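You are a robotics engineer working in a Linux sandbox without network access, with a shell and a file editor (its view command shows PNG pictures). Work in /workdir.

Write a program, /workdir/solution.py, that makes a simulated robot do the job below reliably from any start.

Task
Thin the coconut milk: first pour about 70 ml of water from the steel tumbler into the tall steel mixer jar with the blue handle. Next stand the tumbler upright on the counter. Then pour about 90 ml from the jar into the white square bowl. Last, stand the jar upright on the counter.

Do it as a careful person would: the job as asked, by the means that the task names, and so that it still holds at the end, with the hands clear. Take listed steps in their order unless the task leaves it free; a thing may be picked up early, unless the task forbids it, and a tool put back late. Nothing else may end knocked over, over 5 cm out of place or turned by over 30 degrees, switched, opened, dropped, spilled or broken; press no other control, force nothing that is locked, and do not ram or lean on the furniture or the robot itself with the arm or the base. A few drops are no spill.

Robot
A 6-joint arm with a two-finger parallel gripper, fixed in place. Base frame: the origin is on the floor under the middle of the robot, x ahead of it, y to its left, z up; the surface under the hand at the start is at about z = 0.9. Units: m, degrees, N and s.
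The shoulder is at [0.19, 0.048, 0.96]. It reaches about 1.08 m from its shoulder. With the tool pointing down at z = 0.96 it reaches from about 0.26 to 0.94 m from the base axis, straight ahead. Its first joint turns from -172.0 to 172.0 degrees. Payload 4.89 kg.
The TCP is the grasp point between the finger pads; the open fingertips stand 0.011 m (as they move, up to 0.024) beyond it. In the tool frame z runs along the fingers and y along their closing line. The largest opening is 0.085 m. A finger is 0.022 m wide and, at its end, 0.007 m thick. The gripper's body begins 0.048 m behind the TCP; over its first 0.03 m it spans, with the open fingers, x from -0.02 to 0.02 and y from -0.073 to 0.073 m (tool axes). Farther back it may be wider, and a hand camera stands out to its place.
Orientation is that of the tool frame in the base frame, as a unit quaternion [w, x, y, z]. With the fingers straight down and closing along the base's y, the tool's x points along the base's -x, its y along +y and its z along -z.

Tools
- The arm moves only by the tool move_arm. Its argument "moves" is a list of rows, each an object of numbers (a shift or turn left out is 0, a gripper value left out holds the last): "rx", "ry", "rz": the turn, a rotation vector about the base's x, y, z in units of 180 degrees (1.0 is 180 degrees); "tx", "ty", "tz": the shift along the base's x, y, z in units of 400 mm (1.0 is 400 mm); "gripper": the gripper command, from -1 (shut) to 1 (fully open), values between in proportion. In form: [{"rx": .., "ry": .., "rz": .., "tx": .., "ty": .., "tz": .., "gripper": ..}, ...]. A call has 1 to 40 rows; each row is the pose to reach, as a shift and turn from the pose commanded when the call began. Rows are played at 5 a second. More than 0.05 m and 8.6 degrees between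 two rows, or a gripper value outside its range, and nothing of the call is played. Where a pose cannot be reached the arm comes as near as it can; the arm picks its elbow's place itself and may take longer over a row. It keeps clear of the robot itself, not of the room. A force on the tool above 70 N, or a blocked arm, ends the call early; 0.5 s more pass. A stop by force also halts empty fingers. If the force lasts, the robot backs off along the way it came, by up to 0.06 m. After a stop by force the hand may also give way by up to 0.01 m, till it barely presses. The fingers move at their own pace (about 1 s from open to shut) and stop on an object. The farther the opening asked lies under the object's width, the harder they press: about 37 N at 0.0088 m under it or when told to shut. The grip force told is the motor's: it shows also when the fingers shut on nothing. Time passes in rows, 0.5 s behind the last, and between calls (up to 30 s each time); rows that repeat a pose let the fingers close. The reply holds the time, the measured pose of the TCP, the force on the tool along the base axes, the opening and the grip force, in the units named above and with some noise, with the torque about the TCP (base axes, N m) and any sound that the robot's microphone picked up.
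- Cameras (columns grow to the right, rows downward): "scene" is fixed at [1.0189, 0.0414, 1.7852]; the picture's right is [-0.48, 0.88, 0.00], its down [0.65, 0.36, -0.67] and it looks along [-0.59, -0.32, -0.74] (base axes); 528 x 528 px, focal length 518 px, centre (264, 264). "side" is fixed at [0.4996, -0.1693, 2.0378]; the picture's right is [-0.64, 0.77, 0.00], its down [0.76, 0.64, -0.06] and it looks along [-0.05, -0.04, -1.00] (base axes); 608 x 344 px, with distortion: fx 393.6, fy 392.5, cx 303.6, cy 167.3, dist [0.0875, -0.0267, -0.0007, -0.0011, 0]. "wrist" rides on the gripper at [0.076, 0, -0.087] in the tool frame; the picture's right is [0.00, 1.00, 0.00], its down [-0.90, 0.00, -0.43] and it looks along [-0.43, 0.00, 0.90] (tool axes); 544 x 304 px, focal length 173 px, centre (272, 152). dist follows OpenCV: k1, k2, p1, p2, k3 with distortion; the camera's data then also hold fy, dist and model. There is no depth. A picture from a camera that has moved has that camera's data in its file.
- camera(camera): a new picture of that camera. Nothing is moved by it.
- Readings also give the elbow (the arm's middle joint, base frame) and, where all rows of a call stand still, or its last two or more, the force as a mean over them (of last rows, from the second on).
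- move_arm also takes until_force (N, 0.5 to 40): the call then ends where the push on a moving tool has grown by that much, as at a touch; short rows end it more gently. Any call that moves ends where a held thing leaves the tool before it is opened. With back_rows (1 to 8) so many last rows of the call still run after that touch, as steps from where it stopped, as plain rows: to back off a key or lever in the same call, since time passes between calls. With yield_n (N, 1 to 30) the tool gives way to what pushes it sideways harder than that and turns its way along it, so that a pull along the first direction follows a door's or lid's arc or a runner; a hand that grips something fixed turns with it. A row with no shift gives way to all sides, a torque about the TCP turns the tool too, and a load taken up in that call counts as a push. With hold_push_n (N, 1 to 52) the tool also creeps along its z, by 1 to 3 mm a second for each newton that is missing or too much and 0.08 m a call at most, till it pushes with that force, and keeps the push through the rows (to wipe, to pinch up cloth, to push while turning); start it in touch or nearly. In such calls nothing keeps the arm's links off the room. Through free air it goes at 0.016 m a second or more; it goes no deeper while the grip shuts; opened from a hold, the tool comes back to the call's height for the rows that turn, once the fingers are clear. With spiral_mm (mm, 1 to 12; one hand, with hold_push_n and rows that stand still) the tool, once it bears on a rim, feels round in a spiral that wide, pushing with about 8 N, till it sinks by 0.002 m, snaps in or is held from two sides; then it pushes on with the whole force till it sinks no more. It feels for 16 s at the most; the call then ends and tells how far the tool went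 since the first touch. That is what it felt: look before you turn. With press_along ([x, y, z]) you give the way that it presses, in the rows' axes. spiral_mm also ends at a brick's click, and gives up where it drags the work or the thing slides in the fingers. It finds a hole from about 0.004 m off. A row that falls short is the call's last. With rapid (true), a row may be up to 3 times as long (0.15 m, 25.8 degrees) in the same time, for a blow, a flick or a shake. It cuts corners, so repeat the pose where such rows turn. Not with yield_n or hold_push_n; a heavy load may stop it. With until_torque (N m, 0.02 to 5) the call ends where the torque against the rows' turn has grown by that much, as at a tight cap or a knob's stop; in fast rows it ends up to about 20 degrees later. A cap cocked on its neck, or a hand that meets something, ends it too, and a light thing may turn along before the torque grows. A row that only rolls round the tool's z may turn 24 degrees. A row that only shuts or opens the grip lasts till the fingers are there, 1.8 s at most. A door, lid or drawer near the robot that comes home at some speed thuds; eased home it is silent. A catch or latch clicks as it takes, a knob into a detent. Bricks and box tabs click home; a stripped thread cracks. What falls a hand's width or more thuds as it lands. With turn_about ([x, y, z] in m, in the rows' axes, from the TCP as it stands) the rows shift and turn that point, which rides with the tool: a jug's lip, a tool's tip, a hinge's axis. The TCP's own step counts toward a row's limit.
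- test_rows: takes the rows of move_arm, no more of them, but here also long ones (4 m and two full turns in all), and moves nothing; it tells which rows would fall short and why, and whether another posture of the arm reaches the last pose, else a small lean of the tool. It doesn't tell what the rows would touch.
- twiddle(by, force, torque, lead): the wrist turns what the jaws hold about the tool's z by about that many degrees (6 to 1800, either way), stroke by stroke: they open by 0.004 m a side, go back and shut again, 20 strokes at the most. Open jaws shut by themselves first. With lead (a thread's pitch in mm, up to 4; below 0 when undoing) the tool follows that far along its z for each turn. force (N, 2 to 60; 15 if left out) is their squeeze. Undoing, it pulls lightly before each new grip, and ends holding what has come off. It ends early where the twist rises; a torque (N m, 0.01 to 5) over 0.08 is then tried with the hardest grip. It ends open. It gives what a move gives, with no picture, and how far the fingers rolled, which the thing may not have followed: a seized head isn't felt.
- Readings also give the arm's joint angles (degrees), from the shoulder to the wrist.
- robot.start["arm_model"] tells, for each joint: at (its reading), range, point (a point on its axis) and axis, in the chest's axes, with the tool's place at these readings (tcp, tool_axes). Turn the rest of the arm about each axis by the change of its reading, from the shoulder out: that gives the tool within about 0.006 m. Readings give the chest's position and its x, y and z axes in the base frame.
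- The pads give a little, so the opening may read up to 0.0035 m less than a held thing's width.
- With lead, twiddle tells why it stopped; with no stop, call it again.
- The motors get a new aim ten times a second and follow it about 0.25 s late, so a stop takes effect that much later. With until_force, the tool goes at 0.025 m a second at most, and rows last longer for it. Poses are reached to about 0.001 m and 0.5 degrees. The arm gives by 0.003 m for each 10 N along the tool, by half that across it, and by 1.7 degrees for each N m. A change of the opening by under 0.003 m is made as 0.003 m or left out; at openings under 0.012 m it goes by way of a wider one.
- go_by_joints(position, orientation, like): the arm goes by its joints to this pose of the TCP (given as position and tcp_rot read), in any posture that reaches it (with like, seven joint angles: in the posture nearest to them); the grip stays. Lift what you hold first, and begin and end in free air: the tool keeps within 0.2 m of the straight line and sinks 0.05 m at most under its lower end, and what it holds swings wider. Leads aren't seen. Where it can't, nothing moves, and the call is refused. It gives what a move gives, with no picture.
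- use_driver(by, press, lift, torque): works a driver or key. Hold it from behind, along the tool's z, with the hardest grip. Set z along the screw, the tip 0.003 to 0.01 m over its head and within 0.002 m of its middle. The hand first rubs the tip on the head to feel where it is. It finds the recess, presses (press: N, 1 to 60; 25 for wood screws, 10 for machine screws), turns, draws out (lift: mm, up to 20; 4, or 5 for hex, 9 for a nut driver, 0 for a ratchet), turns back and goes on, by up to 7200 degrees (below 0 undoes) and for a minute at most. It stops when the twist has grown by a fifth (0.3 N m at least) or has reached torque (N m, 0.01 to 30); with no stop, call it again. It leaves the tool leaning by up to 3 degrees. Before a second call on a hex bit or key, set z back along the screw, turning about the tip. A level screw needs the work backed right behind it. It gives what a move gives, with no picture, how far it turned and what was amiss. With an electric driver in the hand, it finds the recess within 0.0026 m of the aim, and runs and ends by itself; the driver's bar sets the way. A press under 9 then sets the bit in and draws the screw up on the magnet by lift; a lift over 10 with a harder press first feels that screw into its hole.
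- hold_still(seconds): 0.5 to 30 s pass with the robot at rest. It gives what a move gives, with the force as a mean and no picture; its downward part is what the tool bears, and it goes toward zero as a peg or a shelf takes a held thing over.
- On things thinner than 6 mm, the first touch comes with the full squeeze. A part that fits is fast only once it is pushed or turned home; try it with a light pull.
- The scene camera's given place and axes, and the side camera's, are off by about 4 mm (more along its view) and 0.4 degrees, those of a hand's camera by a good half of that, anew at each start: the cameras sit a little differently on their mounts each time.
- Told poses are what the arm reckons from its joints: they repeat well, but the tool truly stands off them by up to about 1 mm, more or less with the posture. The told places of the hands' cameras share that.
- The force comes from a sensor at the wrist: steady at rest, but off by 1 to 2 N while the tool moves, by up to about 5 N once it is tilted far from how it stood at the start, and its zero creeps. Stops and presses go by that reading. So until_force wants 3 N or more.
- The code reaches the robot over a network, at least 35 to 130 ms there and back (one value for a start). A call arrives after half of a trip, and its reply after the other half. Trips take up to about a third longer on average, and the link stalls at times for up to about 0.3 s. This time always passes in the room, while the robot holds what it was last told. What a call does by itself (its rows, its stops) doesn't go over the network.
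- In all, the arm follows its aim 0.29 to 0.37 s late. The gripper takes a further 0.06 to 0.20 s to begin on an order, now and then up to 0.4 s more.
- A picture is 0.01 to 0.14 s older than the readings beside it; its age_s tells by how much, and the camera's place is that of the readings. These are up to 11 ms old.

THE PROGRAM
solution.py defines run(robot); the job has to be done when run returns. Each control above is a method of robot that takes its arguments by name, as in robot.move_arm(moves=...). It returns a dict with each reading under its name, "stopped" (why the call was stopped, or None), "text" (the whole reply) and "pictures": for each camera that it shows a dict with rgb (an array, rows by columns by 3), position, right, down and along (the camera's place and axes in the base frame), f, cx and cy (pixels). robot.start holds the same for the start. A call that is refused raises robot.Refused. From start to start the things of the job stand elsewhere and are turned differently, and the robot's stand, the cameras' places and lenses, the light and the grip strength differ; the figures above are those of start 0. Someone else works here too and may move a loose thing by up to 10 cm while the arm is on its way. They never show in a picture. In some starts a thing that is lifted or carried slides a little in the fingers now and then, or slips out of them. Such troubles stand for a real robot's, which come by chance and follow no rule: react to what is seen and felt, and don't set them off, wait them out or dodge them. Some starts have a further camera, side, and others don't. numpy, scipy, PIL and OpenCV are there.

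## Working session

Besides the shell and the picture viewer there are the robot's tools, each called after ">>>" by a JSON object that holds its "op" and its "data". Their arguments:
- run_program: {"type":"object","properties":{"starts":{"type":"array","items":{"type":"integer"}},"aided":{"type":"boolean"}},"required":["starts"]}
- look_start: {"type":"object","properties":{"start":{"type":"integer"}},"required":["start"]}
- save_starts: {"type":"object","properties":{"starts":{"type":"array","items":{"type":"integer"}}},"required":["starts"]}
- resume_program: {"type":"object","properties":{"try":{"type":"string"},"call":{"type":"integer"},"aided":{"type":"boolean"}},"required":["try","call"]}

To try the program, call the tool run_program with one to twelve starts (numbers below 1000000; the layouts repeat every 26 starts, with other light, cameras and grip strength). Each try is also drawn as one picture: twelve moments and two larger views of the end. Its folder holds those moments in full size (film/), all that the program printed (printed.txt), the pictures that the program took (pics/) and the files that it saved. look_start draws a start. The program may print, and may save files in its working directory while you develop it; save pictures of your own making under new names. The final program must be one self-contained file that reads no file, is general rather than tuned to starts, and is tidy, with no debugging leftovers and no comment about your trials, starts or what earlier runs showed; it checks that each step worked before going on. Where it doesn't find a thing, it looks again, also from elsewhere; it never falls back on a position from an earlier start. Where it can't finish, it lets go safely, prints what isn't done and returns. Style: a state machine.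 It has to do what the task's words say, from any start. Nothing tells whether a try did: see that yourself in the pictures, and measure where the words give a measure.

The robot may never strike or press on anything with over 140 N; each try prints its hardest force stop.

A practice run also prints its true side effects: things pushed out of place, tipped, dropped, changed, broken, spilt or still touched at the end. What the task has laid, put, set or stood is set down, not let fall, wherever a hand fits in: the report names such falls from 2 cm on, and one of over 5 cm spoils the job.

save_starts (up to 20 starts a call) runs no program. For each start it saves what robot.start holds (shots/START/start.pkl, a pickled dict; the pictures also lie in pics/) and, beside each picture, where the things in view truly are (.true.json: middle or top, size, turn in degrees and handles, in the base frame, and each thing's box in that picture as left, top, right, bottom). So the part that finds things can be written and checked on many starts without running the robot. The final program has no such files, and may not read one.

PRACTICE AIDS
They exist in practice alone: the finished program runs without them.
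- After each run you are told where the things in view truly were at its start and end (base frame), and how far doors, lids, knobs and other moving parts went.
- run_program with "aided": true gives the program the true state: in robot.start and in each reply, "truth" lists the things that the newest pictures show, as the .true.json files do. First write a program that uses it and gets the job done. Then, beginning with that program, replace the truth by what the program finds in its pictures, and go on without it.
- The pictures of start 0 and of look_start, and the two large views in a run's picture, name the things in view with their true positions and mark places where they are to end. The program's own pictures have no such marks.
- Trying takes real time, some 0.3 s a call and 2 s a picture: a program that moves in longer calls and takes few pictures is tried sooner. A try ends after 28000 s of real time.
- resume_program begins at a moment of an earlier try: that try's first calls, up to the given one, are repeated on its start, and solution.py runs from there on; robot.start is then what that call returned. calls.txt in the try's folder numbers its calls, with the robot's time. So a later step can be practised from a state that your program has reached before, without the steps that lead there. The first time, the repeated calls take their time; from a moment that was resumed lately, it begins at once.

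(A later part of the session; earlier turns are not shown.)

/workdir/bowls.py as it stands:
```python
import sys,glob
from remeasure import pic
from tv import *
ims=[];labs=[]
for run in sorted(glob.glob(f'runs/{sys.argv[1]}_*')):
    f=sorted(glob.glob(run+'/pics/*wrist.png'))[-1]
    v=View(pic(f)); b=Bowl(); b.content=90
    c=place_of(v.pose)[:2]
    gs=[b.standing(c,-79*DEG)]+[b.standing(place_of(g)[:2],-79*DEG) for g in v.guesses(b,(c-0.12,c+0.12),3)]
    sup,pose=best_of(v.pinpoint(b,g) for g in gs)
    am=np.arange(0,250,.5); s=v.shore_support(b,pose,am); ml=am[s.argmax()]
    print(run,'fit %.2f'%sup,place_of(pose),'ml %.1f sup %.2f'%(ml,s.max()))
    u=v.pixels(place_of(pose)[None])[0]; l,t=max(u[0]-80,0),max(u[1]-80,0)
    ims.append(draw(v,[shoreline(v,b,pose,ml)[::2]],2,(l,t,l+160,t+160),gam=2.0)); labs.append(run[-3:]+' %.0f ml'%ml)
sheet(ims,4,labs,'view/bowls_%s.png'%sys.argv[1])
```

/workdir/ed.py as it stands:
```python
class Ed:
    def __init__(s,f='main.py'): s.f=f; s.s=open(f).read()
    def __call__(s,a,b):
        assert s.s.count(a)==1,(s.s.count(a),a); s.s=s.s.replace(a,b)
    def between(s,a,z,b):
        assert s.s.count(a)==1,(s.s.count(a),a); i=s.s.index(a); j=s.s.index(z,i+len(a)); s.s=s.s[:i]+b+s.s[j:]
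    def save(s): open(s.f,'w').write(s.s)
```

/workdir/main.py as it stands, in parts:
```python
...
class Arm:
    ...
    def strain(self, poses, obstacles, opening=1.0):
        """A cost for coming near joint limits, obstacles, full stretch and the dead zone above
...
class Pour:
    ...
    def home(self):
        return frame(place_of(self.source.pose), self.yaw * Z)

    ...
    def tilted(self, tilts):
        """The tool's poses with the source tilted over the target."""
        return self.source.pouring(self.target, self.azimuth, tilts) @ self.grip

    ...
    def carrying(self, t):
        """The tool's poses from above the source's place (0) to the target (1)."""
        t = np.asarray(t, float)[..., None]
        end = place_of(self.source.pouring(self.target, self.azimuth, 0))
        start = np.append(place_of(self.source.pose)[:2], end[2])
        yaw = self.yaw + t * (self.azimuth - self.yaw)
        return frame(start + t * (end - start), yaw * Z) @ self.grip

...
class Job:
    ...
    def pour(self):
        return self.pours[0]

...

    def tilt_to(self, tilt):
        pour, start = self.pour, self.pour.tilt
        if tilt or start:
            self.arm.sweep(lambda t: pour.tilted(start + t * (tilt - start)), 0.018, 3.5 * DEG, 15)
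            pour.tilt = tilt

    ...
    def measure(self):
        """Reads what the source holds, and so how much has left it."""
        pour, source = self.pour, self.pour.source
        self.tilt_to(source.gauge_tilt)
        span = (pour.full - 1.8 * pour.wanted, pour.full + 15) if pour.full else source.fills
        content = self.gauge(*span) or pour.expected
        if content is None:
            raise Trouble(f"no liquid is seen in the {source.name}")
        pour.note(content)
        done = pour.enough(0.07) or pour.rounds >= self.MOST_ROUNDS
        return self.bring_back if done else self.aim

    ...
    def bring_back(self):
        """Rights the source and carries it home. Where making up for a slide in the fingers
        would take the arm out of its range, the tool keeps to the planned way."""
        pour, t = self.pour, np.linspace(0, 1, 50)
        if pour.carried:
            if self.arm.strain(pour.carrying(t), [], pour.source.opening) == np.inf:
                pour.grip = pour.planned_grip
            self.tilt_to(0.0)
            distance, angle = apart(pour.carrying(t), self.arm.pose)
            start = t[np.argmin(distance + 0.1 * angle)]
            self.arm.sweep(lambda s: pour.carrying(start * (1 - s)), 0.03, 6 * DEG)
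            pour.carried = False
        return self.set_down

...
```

```bash
cd /workdir && cat > _a.py <<'E'
from ed import Ed
rep=Ed('main.py')
rep('''    def tilt_to(self, tilt):
''','''    def keep_in_range(self, poses):
        """Where making up for a slide in the fingers would take the arm out of its range at
        these poses, the tool keeps to the planned way."""
        if self.arm.strain(poses, [], self.pour.source.opening) == np.inf:
            self.pour.grip = self.pour.planned_grip

    def tilt_to(self, tilt):
''')
rep('''        self.tilt_to(source.gauge_tilt)
''','''        self.keep_in_range(pour.tilted([source.gauge_tilt]))
        self.tilt_to(source.gauge_tilt)
''')
rep('''        """Rights the source and carries it home. Where making up for a slide in the fingers
        would take the arm out of its range, the tool keeps to the planned way."""
''','''        """Rights the source and carries it home."""
''')
rep('''            if self.arm.strain(pour.carrying(t), [], pour.source.opening) == np.inf:
                pour.grip = pour.planned_grip
''','''            self.keep_in_range(pour.carrying(t))
''')
rep.save()
E
python3 _a.py && cp main.py main_v43.py && diff main_v42.py main.py; awk 'length>100' main.py; timeout 500 python3 mock.py $(seq 0 15) | cut -c1-140; cp main.py solution.py
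```

```text
988a989,994
>     def keep_in_range(self, poses):
>         """Where making up for a slide in the fingers would take the arm out of its range at
>         these poses, the tool keeps to the planned way."""
>         if self.arm.strain(poses, [], self.pour.source.opening) == np.inf:
>             self.pour.grip = self.pour.planned_grip
> 
1090a1097
>         self.keep_in_range(pour.tilted([source.gauge_tilt]))
1130,1131c1137
<         """Rights the source and carries it home. Where making up for a slide in the fingers
<         would take the arm out of its range, the tool keeps to the planned way."""
---
>         """Rights the source and carries it home."""
1134,1135c1140
<             if self.arm.strain(pour.carrying(t), [], pour.source.opening) == np.inf:
<                 pour.grip = pour.planned_grip
---
>             self.keep_in_range(pour.carrying(t))
0 t 164 calls 56 pics 44 cpu 1.5 ['tumbler az  -10 turn   22 strain 1.93', 'jar az   49 turn   89 strain 0.41'] []
1 t 166 calls 56 pics 44 cpu 1.7 ['tumbler az  -20 turn    5 strain 0.41', 'jar az   60 turn   32 strain 1.10'] []
2 t 170 calls 56 pics 44 cpu 1.7 ['tumbler az   24 turn   18 strain 1.07', 'jar az   49 turn  101 strain 0.41'] []
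3 t 161 calls 55 pics 44 cpu 1.5 ['tumbler az  -18 turn    6 strain 0.37', 'jar az   60 turn   90 strain 1.10'] []
4 t 168 calls 56 pics 44 cpu 1.5 ['tumbler az   47 turn   29 strain 0.87', 'jar az   64 turn   71 strain 0.87'] []
5 t 172 calls 56 pics 44 cpu 1.5 ['tumbler az   17 turn   69 strain 4.09', 'jar az   53 turn   78 strain 0.25'] []
6 t 170 calls 56 pics 44 cpu 1.5 ['tumbler az   22 turn    2 strain 0.98', 'jar az   74 turn  156 strain 2.05'] []
7 t 167 calls 56 pics 44 cpu 1.7 ['tumbler az   17 turn   -9 strain 0.91', 'jar az   49 turn  -86 strain 0.41'] []
8 t 166 calls 56 pics 44 cpu 1.3 ['tumbler az   28 turn   11 strain 0.93', 'jar az   64 turn   74 strain 0.87'] []
9 t 165 calls 56 pics 44 cpu 1.5 ['tumbler az  -28 turn   24 strain 3.59', 'jar az   49 turn   90 strain 0.41'] []
10 t 169 calls 56 pics 44 cpu 1.4 ['tumbler az  -15 turn    8 strain 0.62', 'jar az   57 turn  -37 strain 2.01'] []
11 t 158 calls 56 pics 44 cpu 1.8 ['tumbler az   21 turn   -1 strain 0.79', 'jar az   53 turn    7 strain 0.25'] []
12 t 165 calls 56 pics 44 cpu 1.6 ['tumbler az  -26 turn   27 strain 3.24', 'jar az   49 turn   85 strain 0.41'] []
13 t 180 calls 58 pics 44 cpu 1.5 ['tumbler az  -24 turn    1 strain 0.95', 'jar az   56 turn  167 strain 2.01'] []
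14 t 168 calls 56 pics 42 cpu 1.5 ['tumbler az   30 turn   82 strain 4.21', 'jar az   53 turn   87 strain 0.25'] []
15 t 177 calls 58 pics 44 cpu 1.5 ['tumbler az  -28 turn   -0 strain 2.01', 'jar az   64 turn  175 strain 0.94'] []
```

>>> {"op": "run_program", "data": {"starts": [305,287,289,291,295,297,299,301,304,306,308,311]}}

```text
start 305: the program ran to its end; ended at 371 s after 162 calls; force stops 0; side effects: none; picture: runs/043_start305/film.png
truly, at the start (base frame, m): steel tumbler middle [0.587, -0.701, 0.953], turned 150.0 degrees; mixer jar middle [0.614, -0.346, 1.008], turned 119.0 degrees; black granite counter top [0.9, -0.3, 0.9], turned -90.0 degrees; square bowl middle [0.841, -0.083, 0.932], turned -79.0 degrees
truly, at the end (base frame, m): steel tumbler middle [0.586, -0.702, 0.953], turned 150.0 degrees; mixer jar middle [0.618, -0.353, 1.008], turned 120.0 degrees; square bowl middle [0.841, -0.083, 0.932], turned -79.0 degrees
truly, parts that move: socket switch turns from -8 (shut) to 8 (open) degrees: 8 at the start, 8 to 8 on the way, 8 at the end; mixer speed dial turns from 0 (shut) to 105 (open) degrees: -0 at the start, -0 to -0 on the way, -0 at the end
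Poured about 72 ml from the tumbler into the jar; the tumbler stands upright.
Poured about 91 ml from the jar into the bowl; the jar stands upright.

start 287: the program ran to its end; ended at 324 s after 149 calls; force stops 0; side effects: none; picture: runs/043_start287/film.png
truly, at the start (base frame, m): steel tumbler middle [0.57, -0.71, 0.953], turned 50.0 degrees; mixer jar middle [0.52, -0.414, 1.008], turned -107.0 degrees; black granite counter top [0.85, -0.35, 0.9], turned -90.0 degrees; square bowl middle [0.791, -0.133, 0.932], turned -79.0 degrees
truly, at the end (base frame, m): steel tumbler middle [0.57, -0.711, 0.953], turned 51.0 degrees; mixer jar middle [0.514, -0.412, 1.008], turned -117.0 degrees; black granite counter top [0.85, -0.35, 0.9], turned -90.0 degrees; square bowl middle [0.791, -0.133, 0.932], turned -79.0 degrees
truly, parts that move: mixer speed dial turns from 0 (shut) to 105 (open) degrees: -0 at the start, -0 to -0 on the way, -0 at the end; socket switch turns from -8 (shut) to 8 (open) degrees: 8 at the start, 8 to 8 on the way, 8 at the end; mixer reset button slides from 0 (shut) to 3 (open) mm: -0 at the start, -0 to -0 on the way, -0 at the end
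Poured about 73 ml from the tumbler into the jar; the tumbler stands upright.
Setback in 'lift': the jar has slid in the fingers.
Poured about 95 ml from the jar into the bowl; the jar stands upright.

start 289: the program ran to its end; ended at 321 s after 141 calls; force stops 0; side effects: none; picture: runs/043_start289/film.png
truly, at the start (base frame, m): steel tumbler middle [0.56, -0.69, 0.953], turned 32.0 degrees; mixer jar middle [0.533, -0.35, 1.008], turned 105.0 degrees; black granite counter top [0.85, -0.35, 0.9], turned -90.0 degrees; square bowl middle [0.791, -0.133, 0.932], turned -78.0 degrees
truly, at the end (base frame, m): steel tumbler middle [0.559, -0.69, 0.953], turned 27.0 degrees; mixer jar middle [0.528, -0.352, 1.008], turned 118.0 degrees; black granite counter top [0.85, -0.35, 0.9], turned -90.0 degrees; square bowl middle [0.791, -0.133, 0.932], turned -78.0 degrees
truly, parts that move: mixer speed dial turns from 0 (shut) to 105 (open) degrees: -0 at the start, -0 to -0 on the way, -0 at the end; socket switch turns from -8 (shut) to 8 (open) degrees: 8 at the start, 8 to 8 on the way, 8 at the end; mixer reset button slides from 0 (shut) to 3 (open) mm: -0 at the start, -0 to -0 on the way, -0 at the end
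Poured about 72 ml from the tumbler into the jar; the tumbler stands upright.
Setback in 'lift': the jar has slid in the fingers.
Poured about 102 ml from the jar into the bowl; the jar stands upright.

start 291: the program ran to its end; ended at 403 s after 180 calls; force stops 0; side effects: none; picture: runs/043_start291/film.png
truly, at the start (base frame, m): steel tumbler middle [0.423, -0.706, 0.953], turned 38.0 degrees; mixer jar middle [0.426, -0.103, 1.008], turned -160.0 degrees; black granite counter top [0.8, -0.3, 0.9], turned -90.0 degrees; square bowl middle [0.741, -0.083, 0.932], turned -79.0 degrees
truly, at the end (base frame, m): steel tumbler middle [0.423, -0.706, 0.953], turned 33.0 degrees; mixer jar middle [0.414, -0.096, 1.008], turned -173.0 degrees; black granite counter top [0.8, -0.3, 0.9], turned -90.0 degrees; square bowl middle [0.741, -0.083, 0.932], turned -79.0 degrees
truly, parts that move: socket switch turns from -8 (shut) to 8 (open) degrees: 8 at the start, 8 to 8 on the way, 8 at the end; top right counter unit drawer slides from 0 (shut) to 475 (open) mm: 0 at the start, 0 to 0 on the way, 0 at the end
Poured about 71 ml from the tumbler into the jar; the tumbler stands upright.
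Setback in 'aim': the jar has slid in the fingers.
Setback in 'lift': stopped in row 14: the held thing left the tool; the commanded pose is now the measured one.
Poured about 102 ml from the jar into the bowl; the jar stands upright.

start 295: the program ran to its end; ended at 275 s after 118 calls; force stops 0; side effects: none; picture: runs/043_start295/film.png
truly, at the start (base frame, m): steel tumbler middle [0.382, -0.602, 0.953], turned 53.0 degrees; mixer jar middle [0.518, -0.331, 1.008], turned 94.0 degrees; black granite counter top [0.8, -0.35, 0.9], turned -90.0 degrees; square bowl middle [0.741, -0.133, 0.932], turned -79.0 degrees
truly, at the end (base frame, m): steel tumbler middle [0.382, -0.602, 0.953], turned 53.0 degrees; mixer jar middle [0.517, -0.332, 1.008], turned 97.0 degrees; black granite counter top [0.8, -0.35, 0.9], turned -90.0 degrees; square bowl middle [0.741, -0.133, 0.932], turned -79.0 degrees
truly, parts that move: top right counter unit drawer slides from 0 (shut) to 475 (open) mm: 0 at the start, 0 to 0 on the way, 0 at the end
Poured about 72 ml from the tumbler into the jar; the tumbler stands upright.
Poured about 97 ml from the jar into the bowl; the jar stands upright.

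start 297: the program ran to its end; ended at 312 s after 140 calls; force stops 0; side effects: none; picture: runs/043_start297/film.png
truly, at the start (base frame, m): steel tumbler middle [0.577, -0.578, 0.953], turned 34.0 degrees; mixer jar middle [0.466, -0.255, 1.008], turned -89.0 degrees; black granite counter top [0.8, -0.3, 0.9], turned -90.0 degrees; square bowl middle [0.741, -0.083, 0.932], turned -78.0 degrees
truly, at the end (base frame, m): steel tumbler middle [0.577, -0.577, 0.953], turned 34.0 degrees; mixer jar middle [0.467, -0.254, 1.008], turned -88.0 degrees; black granite counter top [0.8, -0.3, 0.9], turned -90.0 degrees; square bowl middle [0.741, -0.083, 0.932], turned -78.0 degrees
truly, parts that move: mixer speed dial turns from 0 (shut) to 105 (open) degrees: -0 at the start, -0 to -0 on the way, -0 at the end; mixer reset button slides from 0 (shut) to 3 (open) mm: -0 at the start, -0 to -0 on the way, -0 at the end; mixer coupler turns from 0 (shut) to 360 (open) degrees: -0 at the start, -0 to -0 on the way, -0 at the end
Poured about 69 ml from the tumbler into the jar; the tumbler stands upright.
Poured about 104 ml from the jar into the bowl; the jar stands upright.

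start 299: the program ran to its end; ended at 315 s after 138 calls; force stops 0; side effects: none; picture: runs/043_start299/film.png
truly, at the start (base frame, m): steel tumbler middle [0.617, -0.794, 0.953], turned -27.0 degrees; mixer jar middle [0.582, -0.471, 1.008], turned -1.0 degrees; black granite counter top [0.85, -0.4, 0.9], turned -90.0 degrees; square bowl middle [0.791, -0.183, 0.932], turned -79.0 degrees
truly, at the end (base frame, m): steel tumbler middle [0.616, -0.794, 0.953], turned -36.0 degrees; mixer jar middle [0.58, -0.47, 1.008], turned 4.0 degrees; black granite counter top [0.85, -0.4, 0.9], turned -90.0 degrees; square bowl middle [0.791, -0.183, 0.932], turned -79.0 degrees
truly, parts that move: mixer speed dial turns from 0 (shut) to 105 (open) degrees: -0 at the start, -0 to -0 on the way, -0 at the end; top right counter unit drawer slides from 0 (shut) to 475 (open) mm: 0 at the start, 0 to 0 on the way, 0 at the end; socket switch turns from -8 (shut) to 8 (open) degrees: 8 at the start, 8 to 8 on the way, 8 at the end; second right counter unit drawer slides from 0 (shut) to 475 (open) mm: 0 at the start, 0 to 0 on the way, 0 at the end
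Setback in 'lift': the tumbler has slid in the fingers.
Poured about 74 ml from the tumbler into the jar; the tumbler stands upright.
Poured about 97 ml from the jar into the bowl; the jar stands upright.

start 301: the program ran to its end; ended at 271 s after 114 calls; force stops 0; side effects: none; picture: runs/043_start301/film.png
truly, at the start (base frame, m): steel tumbler middle [0.465, -0.65, 0.953], turned 37.0 degrees; mixer jar middle [0.438, -0.412, 1.008], turned 114.0 degrees; black granite counter top [0.85, -0.3, 0.9], turned -90.0 degrees; square bowl middle [0.791, -0.083, 0.932], turned -79.0 degrees
truly, at the end (base frame, m): steel tumbler middle [0.464, -0.65, 0.953], turned 38.0 degrees; mixer jar middle [0.438, -0.412, 1.008], turned 114.0 degrees; black granite counter top [0.85, -0.3, 0.9], turned -90.0 degrees; square bowl middle [0.791, -0.083, 0.932], turned -79.0 degrees
truly, parts that move: top right counter unit drawer slides from 0 (shut) to 475 (open) mm: 0 at the start, 0 to 0 on the way, 0 at the end
Poured about 73 ml from the tumbler into the jar; the tumbler stands upright.
Poured about 87 ml from the jar into the bowl; the jar stands upright.

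start 304: the program ran to its end; ended at 297 s after 124 calls; force stops 0; side effects: none; picture: runs/043_start304/film.png
truly, at the start (base frame, m): steel tumbler middle [0.601, -0.665, 0.953], turned -49.0 degrees; mixer jar middle [0.498, -0.212, 1.008], turned 157.0 degrees; black granite counter top [0.9, -0.35, 0.9], turned -90.0 degrees; square bowl middle [0.841, -0.133, 0.932], turned -79.0 degrees
truly, at the end (base frame, m): steel tumbler middle [0.6, -0.665, 0.953], turned -56.0 degrees; mixer jar middle [0.498, -0.21, 1.008], turned 151.0 degrees; black granite counter top [0.9, -0.35, 0.9], turned -90.0 degrees; square bowl middle [0.841, -0.133, 0.932], turned -79.0 degrees
truly, parts that move: mixer speed dial turns from 0 (shut) to 105 (open) degrees: -0 at the start, -0 to -0 on the way, -0 at the end
Poured about 70 ml from the tumbler into the jar; the tumbler stands upright.
Poured about 86 ml from the jar into the bowl; the jar stands upright.

start 306: the program ran to its end; ended at 303 s after 128 calls; force stops 0; side effects: none; picture: runs/043_start306/film.png
truly, at the start (base frame, m): steel tumbler middle [0.514, -0.516, 0.953], turned 119.0 degrees; mixer jar middle [0.451, -0.261, 1.008], turned 116.0 degrees; black granite counter top [0.85, -0.3, 0.9], turned -90.0 degrees; square bowl middle [0.791, -0.083, 0.932], turned -79.0 degrees
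truly, at the end (base frame, m): steel tumbler middle [0.514, -0.516, 0.953], turned 114.0 degrees; mixer jar middle [0.449, -0.26, 1.008], turned 120.0 degrees; black granite counter top [0.85, -0.3, 0.9], turned -90.0 degrees; square bowl middle [0.791, -0.083, 0.932], turned -79.0 degrees
Poured about 72 ml from the tumbler into the jar; the tumbler stands upright.
Poured about 88 ml from the jar into the bowl; the jar stands upright.

start 308: the program ran to its end; ended at 303 s after 128 calls; force stops 0; side effects: none; picture: runs/043_start308/film.png
truly, at the start (base frame, m): steel tumbler middle [0.488, -0.851, 0.953], turned 61.0 degrees; mixer jar middle [0.507, -0.385, 1.008], turned 155.0 degrees; black granite counter top [0.85, -0.4, 0.9], turned -90.0 degrees; square bowl middle [0.791, -0.183, 0.932], turned -79.0 degrees
truly, at the end (base frame, m): steel tumbler middle [0.487, -0.851, 0.953], turned 62.0 degrees; mixer jar middle [0.508, -0.386, 1.008], turned 154.0 degrees; black granite counter top [0.85, -0.4, 0.9], turned -90.0 degrees; square bowl middle [0.791, -0.183, 0.932], turned -79.0 degrees
truly, parts that move: top right counter unit drawer slides from 0 (shut) to 475 (open) mm: 0 at the start, 0 to 0 on the way, 0 at the end; socket switch turns from -8 (shut) to 8 (open) degrees: 8 at the start, 8 to 8 on the way, 8 at the end
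Poured about 70 ml from the tumbler into the jar; the tumbler stands upright.
Poured about 99 ml from the jar into the bowl; the jar stands upright.

start 311: the program ran to its end; ended at 264 s after 112 calls; force stops 0; side effects: none; picture: runs/043_start311/film.png
truly, at the start (base frame, m): steel tumbler middle [0.65, -0.583, 0.953], turned 9.0 degrees; mixer jar middle [0.511, -0.399, 1.008], turned -14.0 degrees; black granite counter top [0.85, -0.35, 0.9], turned -90.0 degrees; square bowl middle [0.791, -0.133, 0.932], turned -79.0 degrees
truly, at the end (base frame, m): steel tumbler middle [0.65, -0.584, 0.953], turned 3.0 degrees; mixer jar middle [0.51, -0.402, 1.008], turned -17.0 degrees; black granite counter top [0.85, -0.35, 0.9], turned -90.0 degrees; square bowl middle [0.791, -0.133, 0.932], turned -79.0 degrees
truly, parts that move: mixer speed dial turns from 0 (shut) to 105 (open) degrees: -0 at the start, -0 to -0 on the way, -0 at the end; mixer reset button slides from 0 (shut) to 3 (open) mm: -0 at the start, -0 to -0 on the way, -0 at the end; mixer coupler turns from 0 (shut) to 360 (open) degrees: -0 at the start, -0 to -0 on the way, -0 at the end; top right counter unit drawer slides from 0 (shut) to 475 (open) mm: 0 at the start, 0 to 0 on the way, 0 at the end; top left counter unit drawer slides from 0 (shut) to 475 (open) mm: 0 at the start, 0 to 0 on the way, 0 at the end
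Poured about 69 ml from the tumbler into the jar; the tumbler stands upright.
Poured about 85 ml from the jar into the bowl; the jar stands upright.
```

```bash
cd /workdir && python3 bowls.py 043; nproc; for s in 289 291 297 308 305 295 299 287; do (python3 remeasure.py 043_start$s > view/rm_$s.txt 2>&1 &) ; done; sleep 200; for s in 289 291 297 308 305; do cut -c10-70 view/rm_$s.txt; echo; done
```

```text
runs/043_start287 fit 0.58 [ 0.7881 -0.1346  0.9613] ml 96.5 sup 0.77
runs/043_start289 fit 0.58 [ 0.7918 -0.1314  0.9629] ml 104.0 sup 0.80
runs/043_start291 fit 0.57 [ 0.7414 -0.0834  0.9571] ml 98.0 sup 0.74
runs/043_start295 fit 0.80 [ 0.7424 -0.132   0.9586] ml 97.5 sup 0.96
runs/043_start297 fit 0.47 [ 0.7422 -0.0833  0.9594] ml 109.0 sup 0.65
runs/043_start299 fit 0.55 [ 0.7913 -0.1842  0.9606] ml 97.0 sup 0.70
runs/043_start301 fit 0.61 [ 0.7891 -0.0873  0.9591] ml 85.5 sup 0.88
runs/043_start304 fit 0.47 [ 0.8424 -0.1334  0.959 ] ml 86.0 sup 0.60
runs/043_start305 fit 0.67 [ 0.8395 -0.0827  0.96  ] ml 91.5 sup 0.83
runs/043_start306 fit 0.70 [ 0.7919 -0.0813  0.9627] ml 89.5 sup 0.93
runs/043_start308 fit 0.56 [ 0.7914 -0.182   0.9596] ml 95.0 sup 0.82
runs/043_start311 fit 0.52 [ 0.7925 -0.132   0.9608] ml 85.5 sup 0.64
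2
289 112 fit 0.34 tilt 0.87 nominal 1.12 ml 507.5 sup 0.47 [-7
289 113 fit 0.33 tilt 0.84 nominal 1.12 ml 507.5 sup 0.48 [-7
289 114 fit 0.34 tilt 0.85 nominal 1.12 ml 508.5 sup 0.45 [-8
289 118 fit 0.49 tilt 52.27 nominal 52.69 ml 468.5 sup 0.61 [
289 121 fit 0.42 tilt 60.52 nominal 61.28 ml 476.5 sup 0.53 [
289 124 fit 0.38 tilt 61.34 nominal 62.99 ml 522.5 sup 0.46 [
289 126 fit 0.38 tilt 63.72 nominal 64.27 ml 445.5 sup 0.66 [
289 133 fit 0.33 tilt 0.49 nominal 3.39 ml 432.5 sup 0.46 [-7
289 138 fit 0.34 tilt 0.49 nominal 3.39 ml 434.5 sup 0.43 [-7
289 140 fit 0.36 tilt 0.58 nominal 3.39 ml 436.5 sup 0.42 [-8
289 142 fit 0.35 tilt 0.55 nominal 3.39 ml 437.0 sup 0.45 [-8
289 143 fit 0.35 tilt 0.52 nominal 3.39 ml 436.0 sup 0.44 [-7
289 144 fit 0.36 tilt 0.50 nominal 3.39 ml 434.5 sup 0.46 [-7
289 148 fit 0.50 tilt 54.35 nominal 55.00 ml 410.5 sup 0.63 [
289 156 fit 0.34 tilt 0.93 nominal 4.51 ml 411.5 sup 0.49 [-8
289 157 fit 0.33 tilt 0.93 nominal 4.51 ml 411.0 sup 0.51 [-8
289 159 fit 0.35 tilt 0.89 nominal 4.51 ml 410.5 sup 0.51 [-8
289 161 fit 0.37 tilt 0.75 nominal 4.27 ml 422.5 sup 0.64 [-8
289 BOWL 104.5 sup 0.80

291 087 fit 0.48 tilt 1.72 nominal 1.50 ml 508.5 sup 0.64 [ 0
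291 088 fit 0.49 tilt 1.67 nominal 1.50 ml 508.0 sup 0.63 [ 0
291 089 fit 0.48 tilt 1.69 nominal 1.50 ml 506.5 sup 0.60 [-0
291 094 fit 0.58 tilt 50.34 nominal 50.93 ml 464.0 sup 0.75 [
291 097 fit 0.60 tilt 60.96 nominal 61.80 ml 489.5 sup 0.81 [
291 100 fit 0.59 tilt 62.64 nominal 63.47 ml 469.5 sup 0.52 [
291 102 fit 0.57 tilt 62.97 nominal 63.95 ml 447.0 sup 0.74 [
291 109 fit 0.49 tilt 2.26 nominal 3.46 ml 443.0 sup 0.65 [-0
291 110 fit 0.49 tilt 2.26 nominal 3.46 ml 443.0 sup 0.67 [-0
291 111 fit 0.50 tilt 1.75 nominal 3.46 ml 429.0 sup 0.51 [  
291 115 fit 0.62 tilt 53.17 nominal 54.00 ml 396.5 sup 0.61 [
291 124 fit 0.48 tilt 3.02 nominal 4.36 ml 423.5 sup 0.53 [  
291 125 fit 0.47 tilt 3.04 nominal 4.36 ml 426.5 sup 0.54 [ -
291 126 fit 0.47 tilt 3.00 nominal 4.36 ml 424.0 sup 0.56 [  
291 128 fit 0.47 tilt 2.98 nominal 4.36 ml 423.0 sup 0.54 [  
291 129 fit 0.47 tilt 2.92 nominal 4.36 ml 429.0 sup 0.60 [ -
291 131 fit 0.48 tilt 2.96 nominal 4.36 ml 424.5 sup 0.52 [  
291 133 fit 0.48 tilt 2.96 nominal 4.36 ml 421.0 sup 0.51 [  
291 134 fit 0.47 tilt 2.95 nominal 4.36 ml 428.5 sup 0.55 [  
291 135 fit 0.45 tilt 3.00 nominal 4.36 ml 422.0 sup 0.52 [  
291 139 fit 0.57 tilt 53.16 nominal 55.51 ml 421.0 sup 0.69 [
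291 144 fit 0.49 tilt 3.41 nominal 6.96 ml 441.0 sup 0.75 [ -
291 162 fit 0.53 tilt 0.26 nominal 0.39 ml 439.5 sup 0.58 [-0
291 180 fit 0.54 tilt 0.16 nominal 0.44 ml 439.5 sup 0.60 [ 0
291 184 fit 0.58 tilt 1.65 nominal 0.21 ml 451.5 sup 0.65 [-0

297 087 fit 0.44 tilt 0.23 nominal 1.41 ml 510.0 sup 0.57 [-1
297 088 fit 0.45 tilt 0.20 nominal 1.41 ml 511.5 sup 0.56 [-0
297 089 fit 0.44 tilt 0.27 nominal 1.41 ml 509.0 sup 0.58 [-1
297 094 fit 0.55 tilt 51.46 nominal 51.66 ml 480.0 sup 0.57 [
297 097 fit 0.52 tilt 60.96 nominal 61.22 ml 477.0 sup 0.61 [
297 100 fit 0.50 tilt 62.42 nominal 62.81 ml 471.5 sup 0.67 [
297 102 fit 0.51 tilt 63.04 nominal 63.31 ml 448.5 sup 0.50 [
297 109 fit 0.41 tilt 1.80 nominal 0.86 ml 451.5 sup 0.53 [-0
297 110 fit 0.41 tilt 1.81 nominal 0.86 ml 451.0 sup 0.55 [-1
297 111 fit 0.41 tilt 1.71 nominal 0.86 ml 451.5 sup 0.55 [-0
297 115 fit 0.55 tilt 53.54 nominal 53.78 ml 406.0 sup 0.50 [
297 124 fit 0.45 tilt 1.41 nominal 1.65 ml 431.5 sup 0.57 [-1
297 125 fit 0.44 tilt 1.46 nominal 1.66 ml 431.5 sup 0.56 [-1
297 126 fit 0.44 tilt 1.54 nominal 1.66 ml 432.5 sup 0.57 [-1
297 130 fit 0.55 tilt 54.03 nominal 54.20 ml 391.5 sup 0.61 [
297 138 fit 0.41 tilt 1.23 nominal 2.33 ml 424.0 sup 0.58 [-0
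297 139 fit 0.42 tilt 1.35 nominal 2.33 ml 431.5 sup 0.54 [-0
297 140 fit 0.43 tilt 1.40 nominal 2.33 ml 433.0 sup 0.56 [-0
297 143 fit 0.44 tilt 1.39 nominal 2.33 ml 431.5 sup 0.58 [-0
297 144 fit 0.44 tilt 1.28 nominal 2.33 ml 426.0 sup 0.58 [-0
297 145 fit 0.44 tilt 1.47 nominal 2.33 ml 434.5 sup 0.57 [-0
297 148 fit 0.53 tilt 54.06 nominal 54.30 ml 383.0 sup 0.50 [
297 157 fit 0.41 tilt 1.20 nominal 2.95 ml 413.0 sup 0.58 [-0
297 158 fit 0.40 tilt 1.21 nominal 2.95 ml 413.5 sup 0.57 [ 0
297 159 fit 0.40 tilt 1.20 nominal 2.95 ml 413.0 sup 0.56 [-0
297 161 fit 0.40 tilt 0.08 nominal 3.16 ml 411.5 sup 0.52 [-0
297 BOWL 109.0 sup 0.64

308 088 fit 0.51 tilt 0.48 nominal 1.31 ml 508.5 sup 0.66 [-1
308 089 fit 0.51 tilt 0.46 nominal 1.31 ml 496.5 sup 0.49 [-1
308 090 fit 0.54 tilt 0.28 nominal 1.31 ml 515.5 sup 0.66 [-1
308 095 fit 0.64 tilt 51.19 nominal 51.51 ml 483.5 sup 0.76 [
308 098 fit 0.60 tilt 60.77 nominal 61.26 ml 479.5 sup 0.70 [
308 101 fit 0.60 tilt 62.45 nominal 62.90 ml 465.5 sup 0.69 [
308 103 fit 0.58 tilt 62.95 nominal 63.33 ml 454.5 sup 0.82 [
308 110 fit 0.52 tilt 1.66 nominal 1.26 ml 444.0 sup 0.60 [-1
308 111 fit 0.51 tilt 1.67 nominal 1.26 ml 443.0 sup 0.58 [-1
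308 112 fit 0.49 tilt 1.62 nominal 1.26 ml 444.0 sup 0.61 [-1
308 116 fit 0.60 tilt 53.99 nominal 54.31 ml 422.5 sup 0.73 [
308 125 fit 0.48 tilt 1.32 nominal 1.76 ml 430.5 sup 0.65 [ 0
308 126 fit 0.49 tilt 1.36 nominal 1.76 ml 433.0 sup 0.65 [ 0
308 127 fit 0.50 tilt 1.46 nominal 1.76 ml 434.0 sup 0.67 [-1
308 131 fit 0.60 tilt 54.29 nominal 54.70 ml 412.5 sup 0.75 [
308 139 fit 0.48 tilt 1.24 nominal 2.51 ml 427.0 sup 0.69 [-0
308 140 fit 0.50 tilt 0.91 nominal 2.51 ml 414.0 sup 0.61 [ 0
308 141 fit 0.48 tilt 1.33 nominal 2.51 ml 428.0 sup 0.69 [-0
308 143 fit 0.49 tilt 0.92 nominal 2.51 ml 414.5 sup 0.60 [ 0
308 144 fit 0.50 tilt 0.92 nominal 2.51 ml 414.5 sup 0.62 [ 0
308 146 fit 0.50 tilt 0.92 nominal 2.51 ml 412.5 sup 0.59 [ 0
308 148 fit 0.54 tilt 0.50 nominal 2.92 ml 429.5 sup 0.59 [-0
308 BOWL 95.0 sup 0.82

305 088 fit 0.37 tilt 0.34 nominal 3.10 ml 514.5 sup 0.55 [-6
305 089 fit 0.37 tilt 0.87 nominal 3.10 ml 510.0 sup 0.47 [-5
305 090 fit 0.36 tilt 0.39 nominal 3.10 ml 515.0 sup 0.56 [-6
305 095 fit 0.54 tilt 49.99 nominal 50.35 ml 455.0 sup 0.53 [
305 098 fit 0.51 tilt 60.37 nominal 60.69 ml 475.0 sup 0.56 [
305 101 fit 0.46 tilt 61.99 nominal 62.76 ml 499.5 sup 0.40 [
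305 103 fit 0.46 tilt 62.79 nominal 63.52 ml 475.5 sup 0.46 [
305 110 fit 0.38 tilt 1.95 nominal 0.19 ml 449.5 sup 0.60 [-4
305 111 fit 0.37 tilt 1.90 nominal 0.19 ml 449.0 sup 0.58 [-4
305 112 fit 0.36 tilt 1.50 nominal 0.19 ml 449.5 sup 0.55 [-4
305 116 fit 0.56 tilt 54.26 nominal 54.43 ml 413.5 sup 0.57 [
305 125 fit 0.36 tilt 6.55 nominal 4.21 ml 431.0 sup 0.51 [-5
305 126 fit 0.35 tilt 6.65 nominal 4.21 ml 431.5 sup 0.53 [-4
305 127 fit 0.35 tilt 6.47 nominal 4.21 ml 433.0 sup 0.46 [-5
305 130 fit 0.44 tilt 6.91 nominal 4.17 ml 431.0 sup 0.63 [-5
305 148 fit 0.40 tilt 0.24 nominal 3.87 ml 435.5 sup 0.40 [-2
305 152 fit 0.45 tilt 2.96 nominal 3.87 ml 437.0 sup 0.69 [-5
305 154 fit 0.31 tilt 2.45 nominal 3.73 ml 378.0 sup 0.33 [-4
305 159 fit 0.49 tilt 53.17 nominal 53.44 ml 404.0 sup 0.65 [
305 167 fit 0.38 tilt 1.21 nominal 1.60 ml 424.0 sup 0.41 [-4
305 168 fit 0.36 tilt 1.30 nominal 1.60 ml 427.0 sup 0.42 [-4
305 169 fit 0.39 tilt 1.30 nominal 1.60 ml 426.0 sup 0.42 [-4
305 173 fit 0.52 tilt 54.85 nominal 54.96 ml 398.0 sup 0.59 [
305 181 fit 0.39 tilt 1.06 nominal 0.27 ml 423.5 sup 0.49 [-3
305 182 fit 0.39 tilt 1.31 nominal 0.27 ml 423.0 sup 0.55 [-3
305 183 fit 0.38 tilt 1.00 nominal 0.27 ml 424.0 sup 0.46 [-4
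305 185 fit 0.42 tilt 0.80 nominal 1.11 ml 422.5 sup 0.64 [-4
```

View /workdir/view/bowls_043.png

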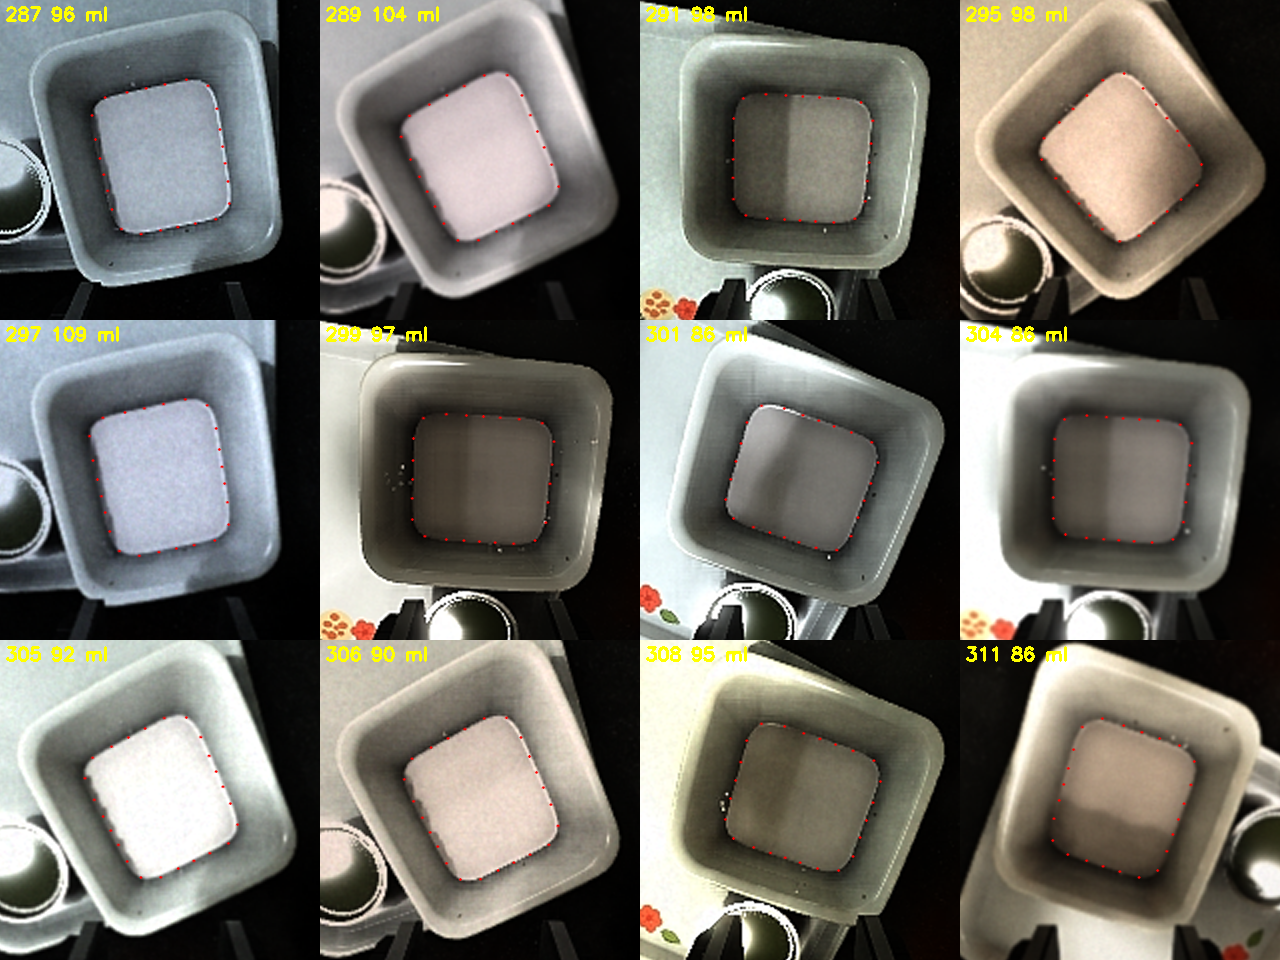

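View /workdir/runs/043_start291/film.png

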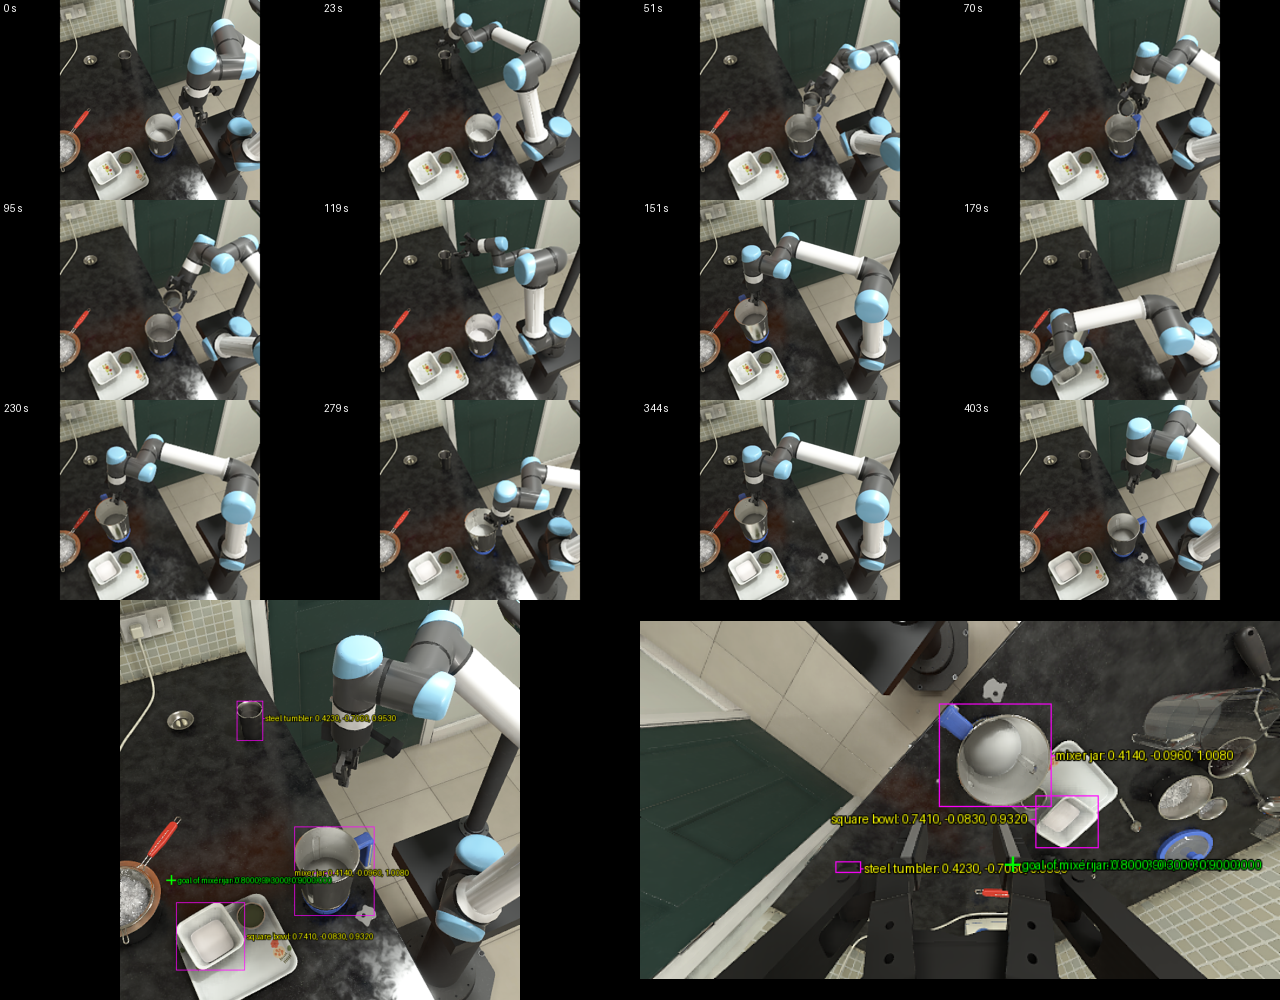

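```bash
cd /workdir && pkill -f remeasure.py; cat t_amounts.py; echo ------; cat f_rounds.py; echo ------; cat build.py; ls *.py | tr '\n' ' '; ls runs/041_start42 | head -20; sed -n 1,60p runs/041_start42/printed.txt | cut -c1-220
```

```text
import glob,re,sys
for f in sorted(glob.glob('runs/0*/log.txt')):
    run=f.split('/')[1]
    if int(run[:3])<int(sys.argv[1]): continue
    out=[];on=False
    for l in open(f):
        m=re.search(r'schedule content (\S+) missing (\S+) from \S+ brim (\S+) \[(.*)\]',l)
        if m:
            on=float(m.group(1))>280
            if on: out.append('\n     C%s M%s aim[%s] [%s]'%(m.group(1),m.group(2),aim,' '.join(m.group(4).split()[:3])))
        m=re.search(r'(tip|aim) +#\d+ follow sup (\S+) d \[.*?\] \[ *(\S+) +(\S+) .*gap \S+ (\S+)',l)
        if m and m.group(1)=='aim' and l.split()[2]==globals().get('lastn'): pass
        elif m and m.group(1)=='aim': lastn=l.split()[2]; aim='%s %s %sN'%(m.group(3),m.group(4),m.group(5))
        elif m and on: out.append('sag %s'%m.group(4))
        m=re.search(r'(measure|check_amount) +done.*poured (\S+)',l)
        if m and on: out.append('-> %s'%m.group(2))
        m=re.search(r'shore bowl (\S+)',l)
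        if m: out.append('BOWL %.0f'%(float(m.group(1))+(9.4 if int(run[:3])<29 else 0)))
    if out: print(run,*out)
------
import glob,re,numpy as np
from main import *
from scipy.optimize import brentq
# rounds: run, content, missing, boldness, dash, got
R={}
for f in sorted(glob.glob('runs/03[89]*/log.txt')):
    run=f.split('/')[1]; cur=None
    for l in open(f):
        m=re.search(r'schedule content (\S+) missing (\S+)',l)
        if m: cur=[float(m.group(1)),float(m.group(2)),.83,35]
        m=re.search(r'measure +done.*model (\S+)',l)
        if m and cur:
            if cur[0]>280: R.setdefault(run,[]).append(cur+[cur[0]-float(m.group(1))])
            cur=None
for s,cs in {16:(514.5,456,431,424),18:(508,424,406.5),19:(519,445.5,420),20:(519.5,448,434.5),21:(508,440.5,429.5,414),22:(507,436.5,421.5),23:(513,442,425),24:(510,438.5,410),25:(515.5,443,430)}.items():
    R['040_%d'%s]=[[a,90-(cs[0]-a),.72,40,a-b] for a,b in zip(cs,cs[1:])]
def model(r):
    j=Jar(); j.weir,j.meniscus=0.0058,-0.0015; j.boldness,j.dash=r[2:4]
    p=Pour(j,Bowl(),90); p.poured=90-r[1]; p.content=r[0]; p.rounds=1; p.tilt=j.brimming_tilt(r[0])-7*DEG
    st=p.schedule()
    def f(s): p.content=r[0]+s; return float(p.outflow(st))
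    return f
if __name__=='__main__':
    P=[]
    for run,rs in R.items():
        fs=[model(r) for r in rs]; ss=[brentq(lambda s:f(s)-r[4],-80,80) for f,r in zip(fs,rs)]
        print(run,[(round(f(0),1),round(r[4],1),round(s)) for f,r,s in zip(fs,rs,ss)])
        for k in range(1,len(rs)): P.append((fs[k],rs[k][4],ss[k],np.mean(ss[:k]),sum(r[4]-f(0) for f,r in zip(fs[:k],rs[:k]))))
    s2,s1,e1=np.array([p[2:] for p in P]).T
    print('s2',s2.mean(),s2.std(),np.polyfit(s1,s2,1),np.corrcoef(s1,s2)[0,1],np.polyfit(e1,s2,1),np.corrcoef(e1,s2)[0,1])
    for a,b in ((0,0),(8,0),(6,.5),(6,.8),(6,1),(10,.8)):
        e=np.array([p[1]-p[0](a+b*p[4]) for p in P]); print(a,b,'mean %.1f sd %.1f max %.1f'%(e.mean(),e.std(),e.max()))
------
import sys
cal=sys.argv[1] if len(sys.argv)>1 else '0'
extra=''.join(open(f).read() for f in sys.argv[2:])
open('solution.py','w').write(open('main.py').read()+open('dev/hooks.py').read().replace('__CAL__',cal)+extra)
_a.py _b.py bowls.py build.py c1.py c10.py c11.py c12.py c13.py c14.py c15.py c16.py c17.py c18.py c19.py c2.py c20.py c21.py c22.py c3.py c4.py c5.py c6.py c7.py c8.py c9.py col.py crop.py d_brink.py d_chain.py d_eval.py d_make.py d_prec.py d_prec2.py d_score.py d_still.py ed.py f_data.py f_dips.py f_fit.py f_fit2.py f_rounds.py fitp.py main.py main_v22.py main_v30.py main_v32.py main_v33.py main_v36.py main_v38.py main_v39.py main_v40.py main_v41.py main_v42.py main_v43.py mock.py mont.py remeasure.py show.py solution.py summ.py t1.py t2.py t3.py t4.py t5.py t_amounts.py t_bad.py t_find.py t_follow.py t_follow2.py t_follow3.py t_follow4.py t_grips.py t_handle.py t_moved.py t_plan.py t_rand.py t_room.py t_sight.py t_travel.py t_why.py t_why2.py tv.py zoom.py calls.txt
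film
film.png
log.txt
p001_inspect_wrist.pkl
p002_inspect_wrist.pkl
p003_reach_wrist.pkl
p004_reach_wrist.pkl
p005_reach_wrist.pkl
p006_lift_wrist.pkl
p007_carry_wrist.pkl
p008_carry_scene.pkl
p009_carry_side.pkl
p010_measure_wrist.pkl
p011_measure_wrist.pkl
p012_measure_wrist.pkl
p013_aim_wrist.pkl
p014_tip_wrist.pkl
p015_tip_wrist.pkl
p016_measure_wrist.pkl
measure tumbler full 169.5 model 169.5 poured 0.0
measure tumbler full 169.5 model 101.0 poured 65.5
Poured about 66 ml from the tumbler into the jar; the tumbler stands upright.
measure jar full 515.0 model 515.0 poured 0.0
measure jar full 515.0 model 450.5 poured 64.5
measure jar full 515.0 model 426.0 poured 89.0
check_bowl jar full 511.1 model 426.0 poured 85.2
Poured about 85 ml from the jar into the bowl; the jar stands upright.
```

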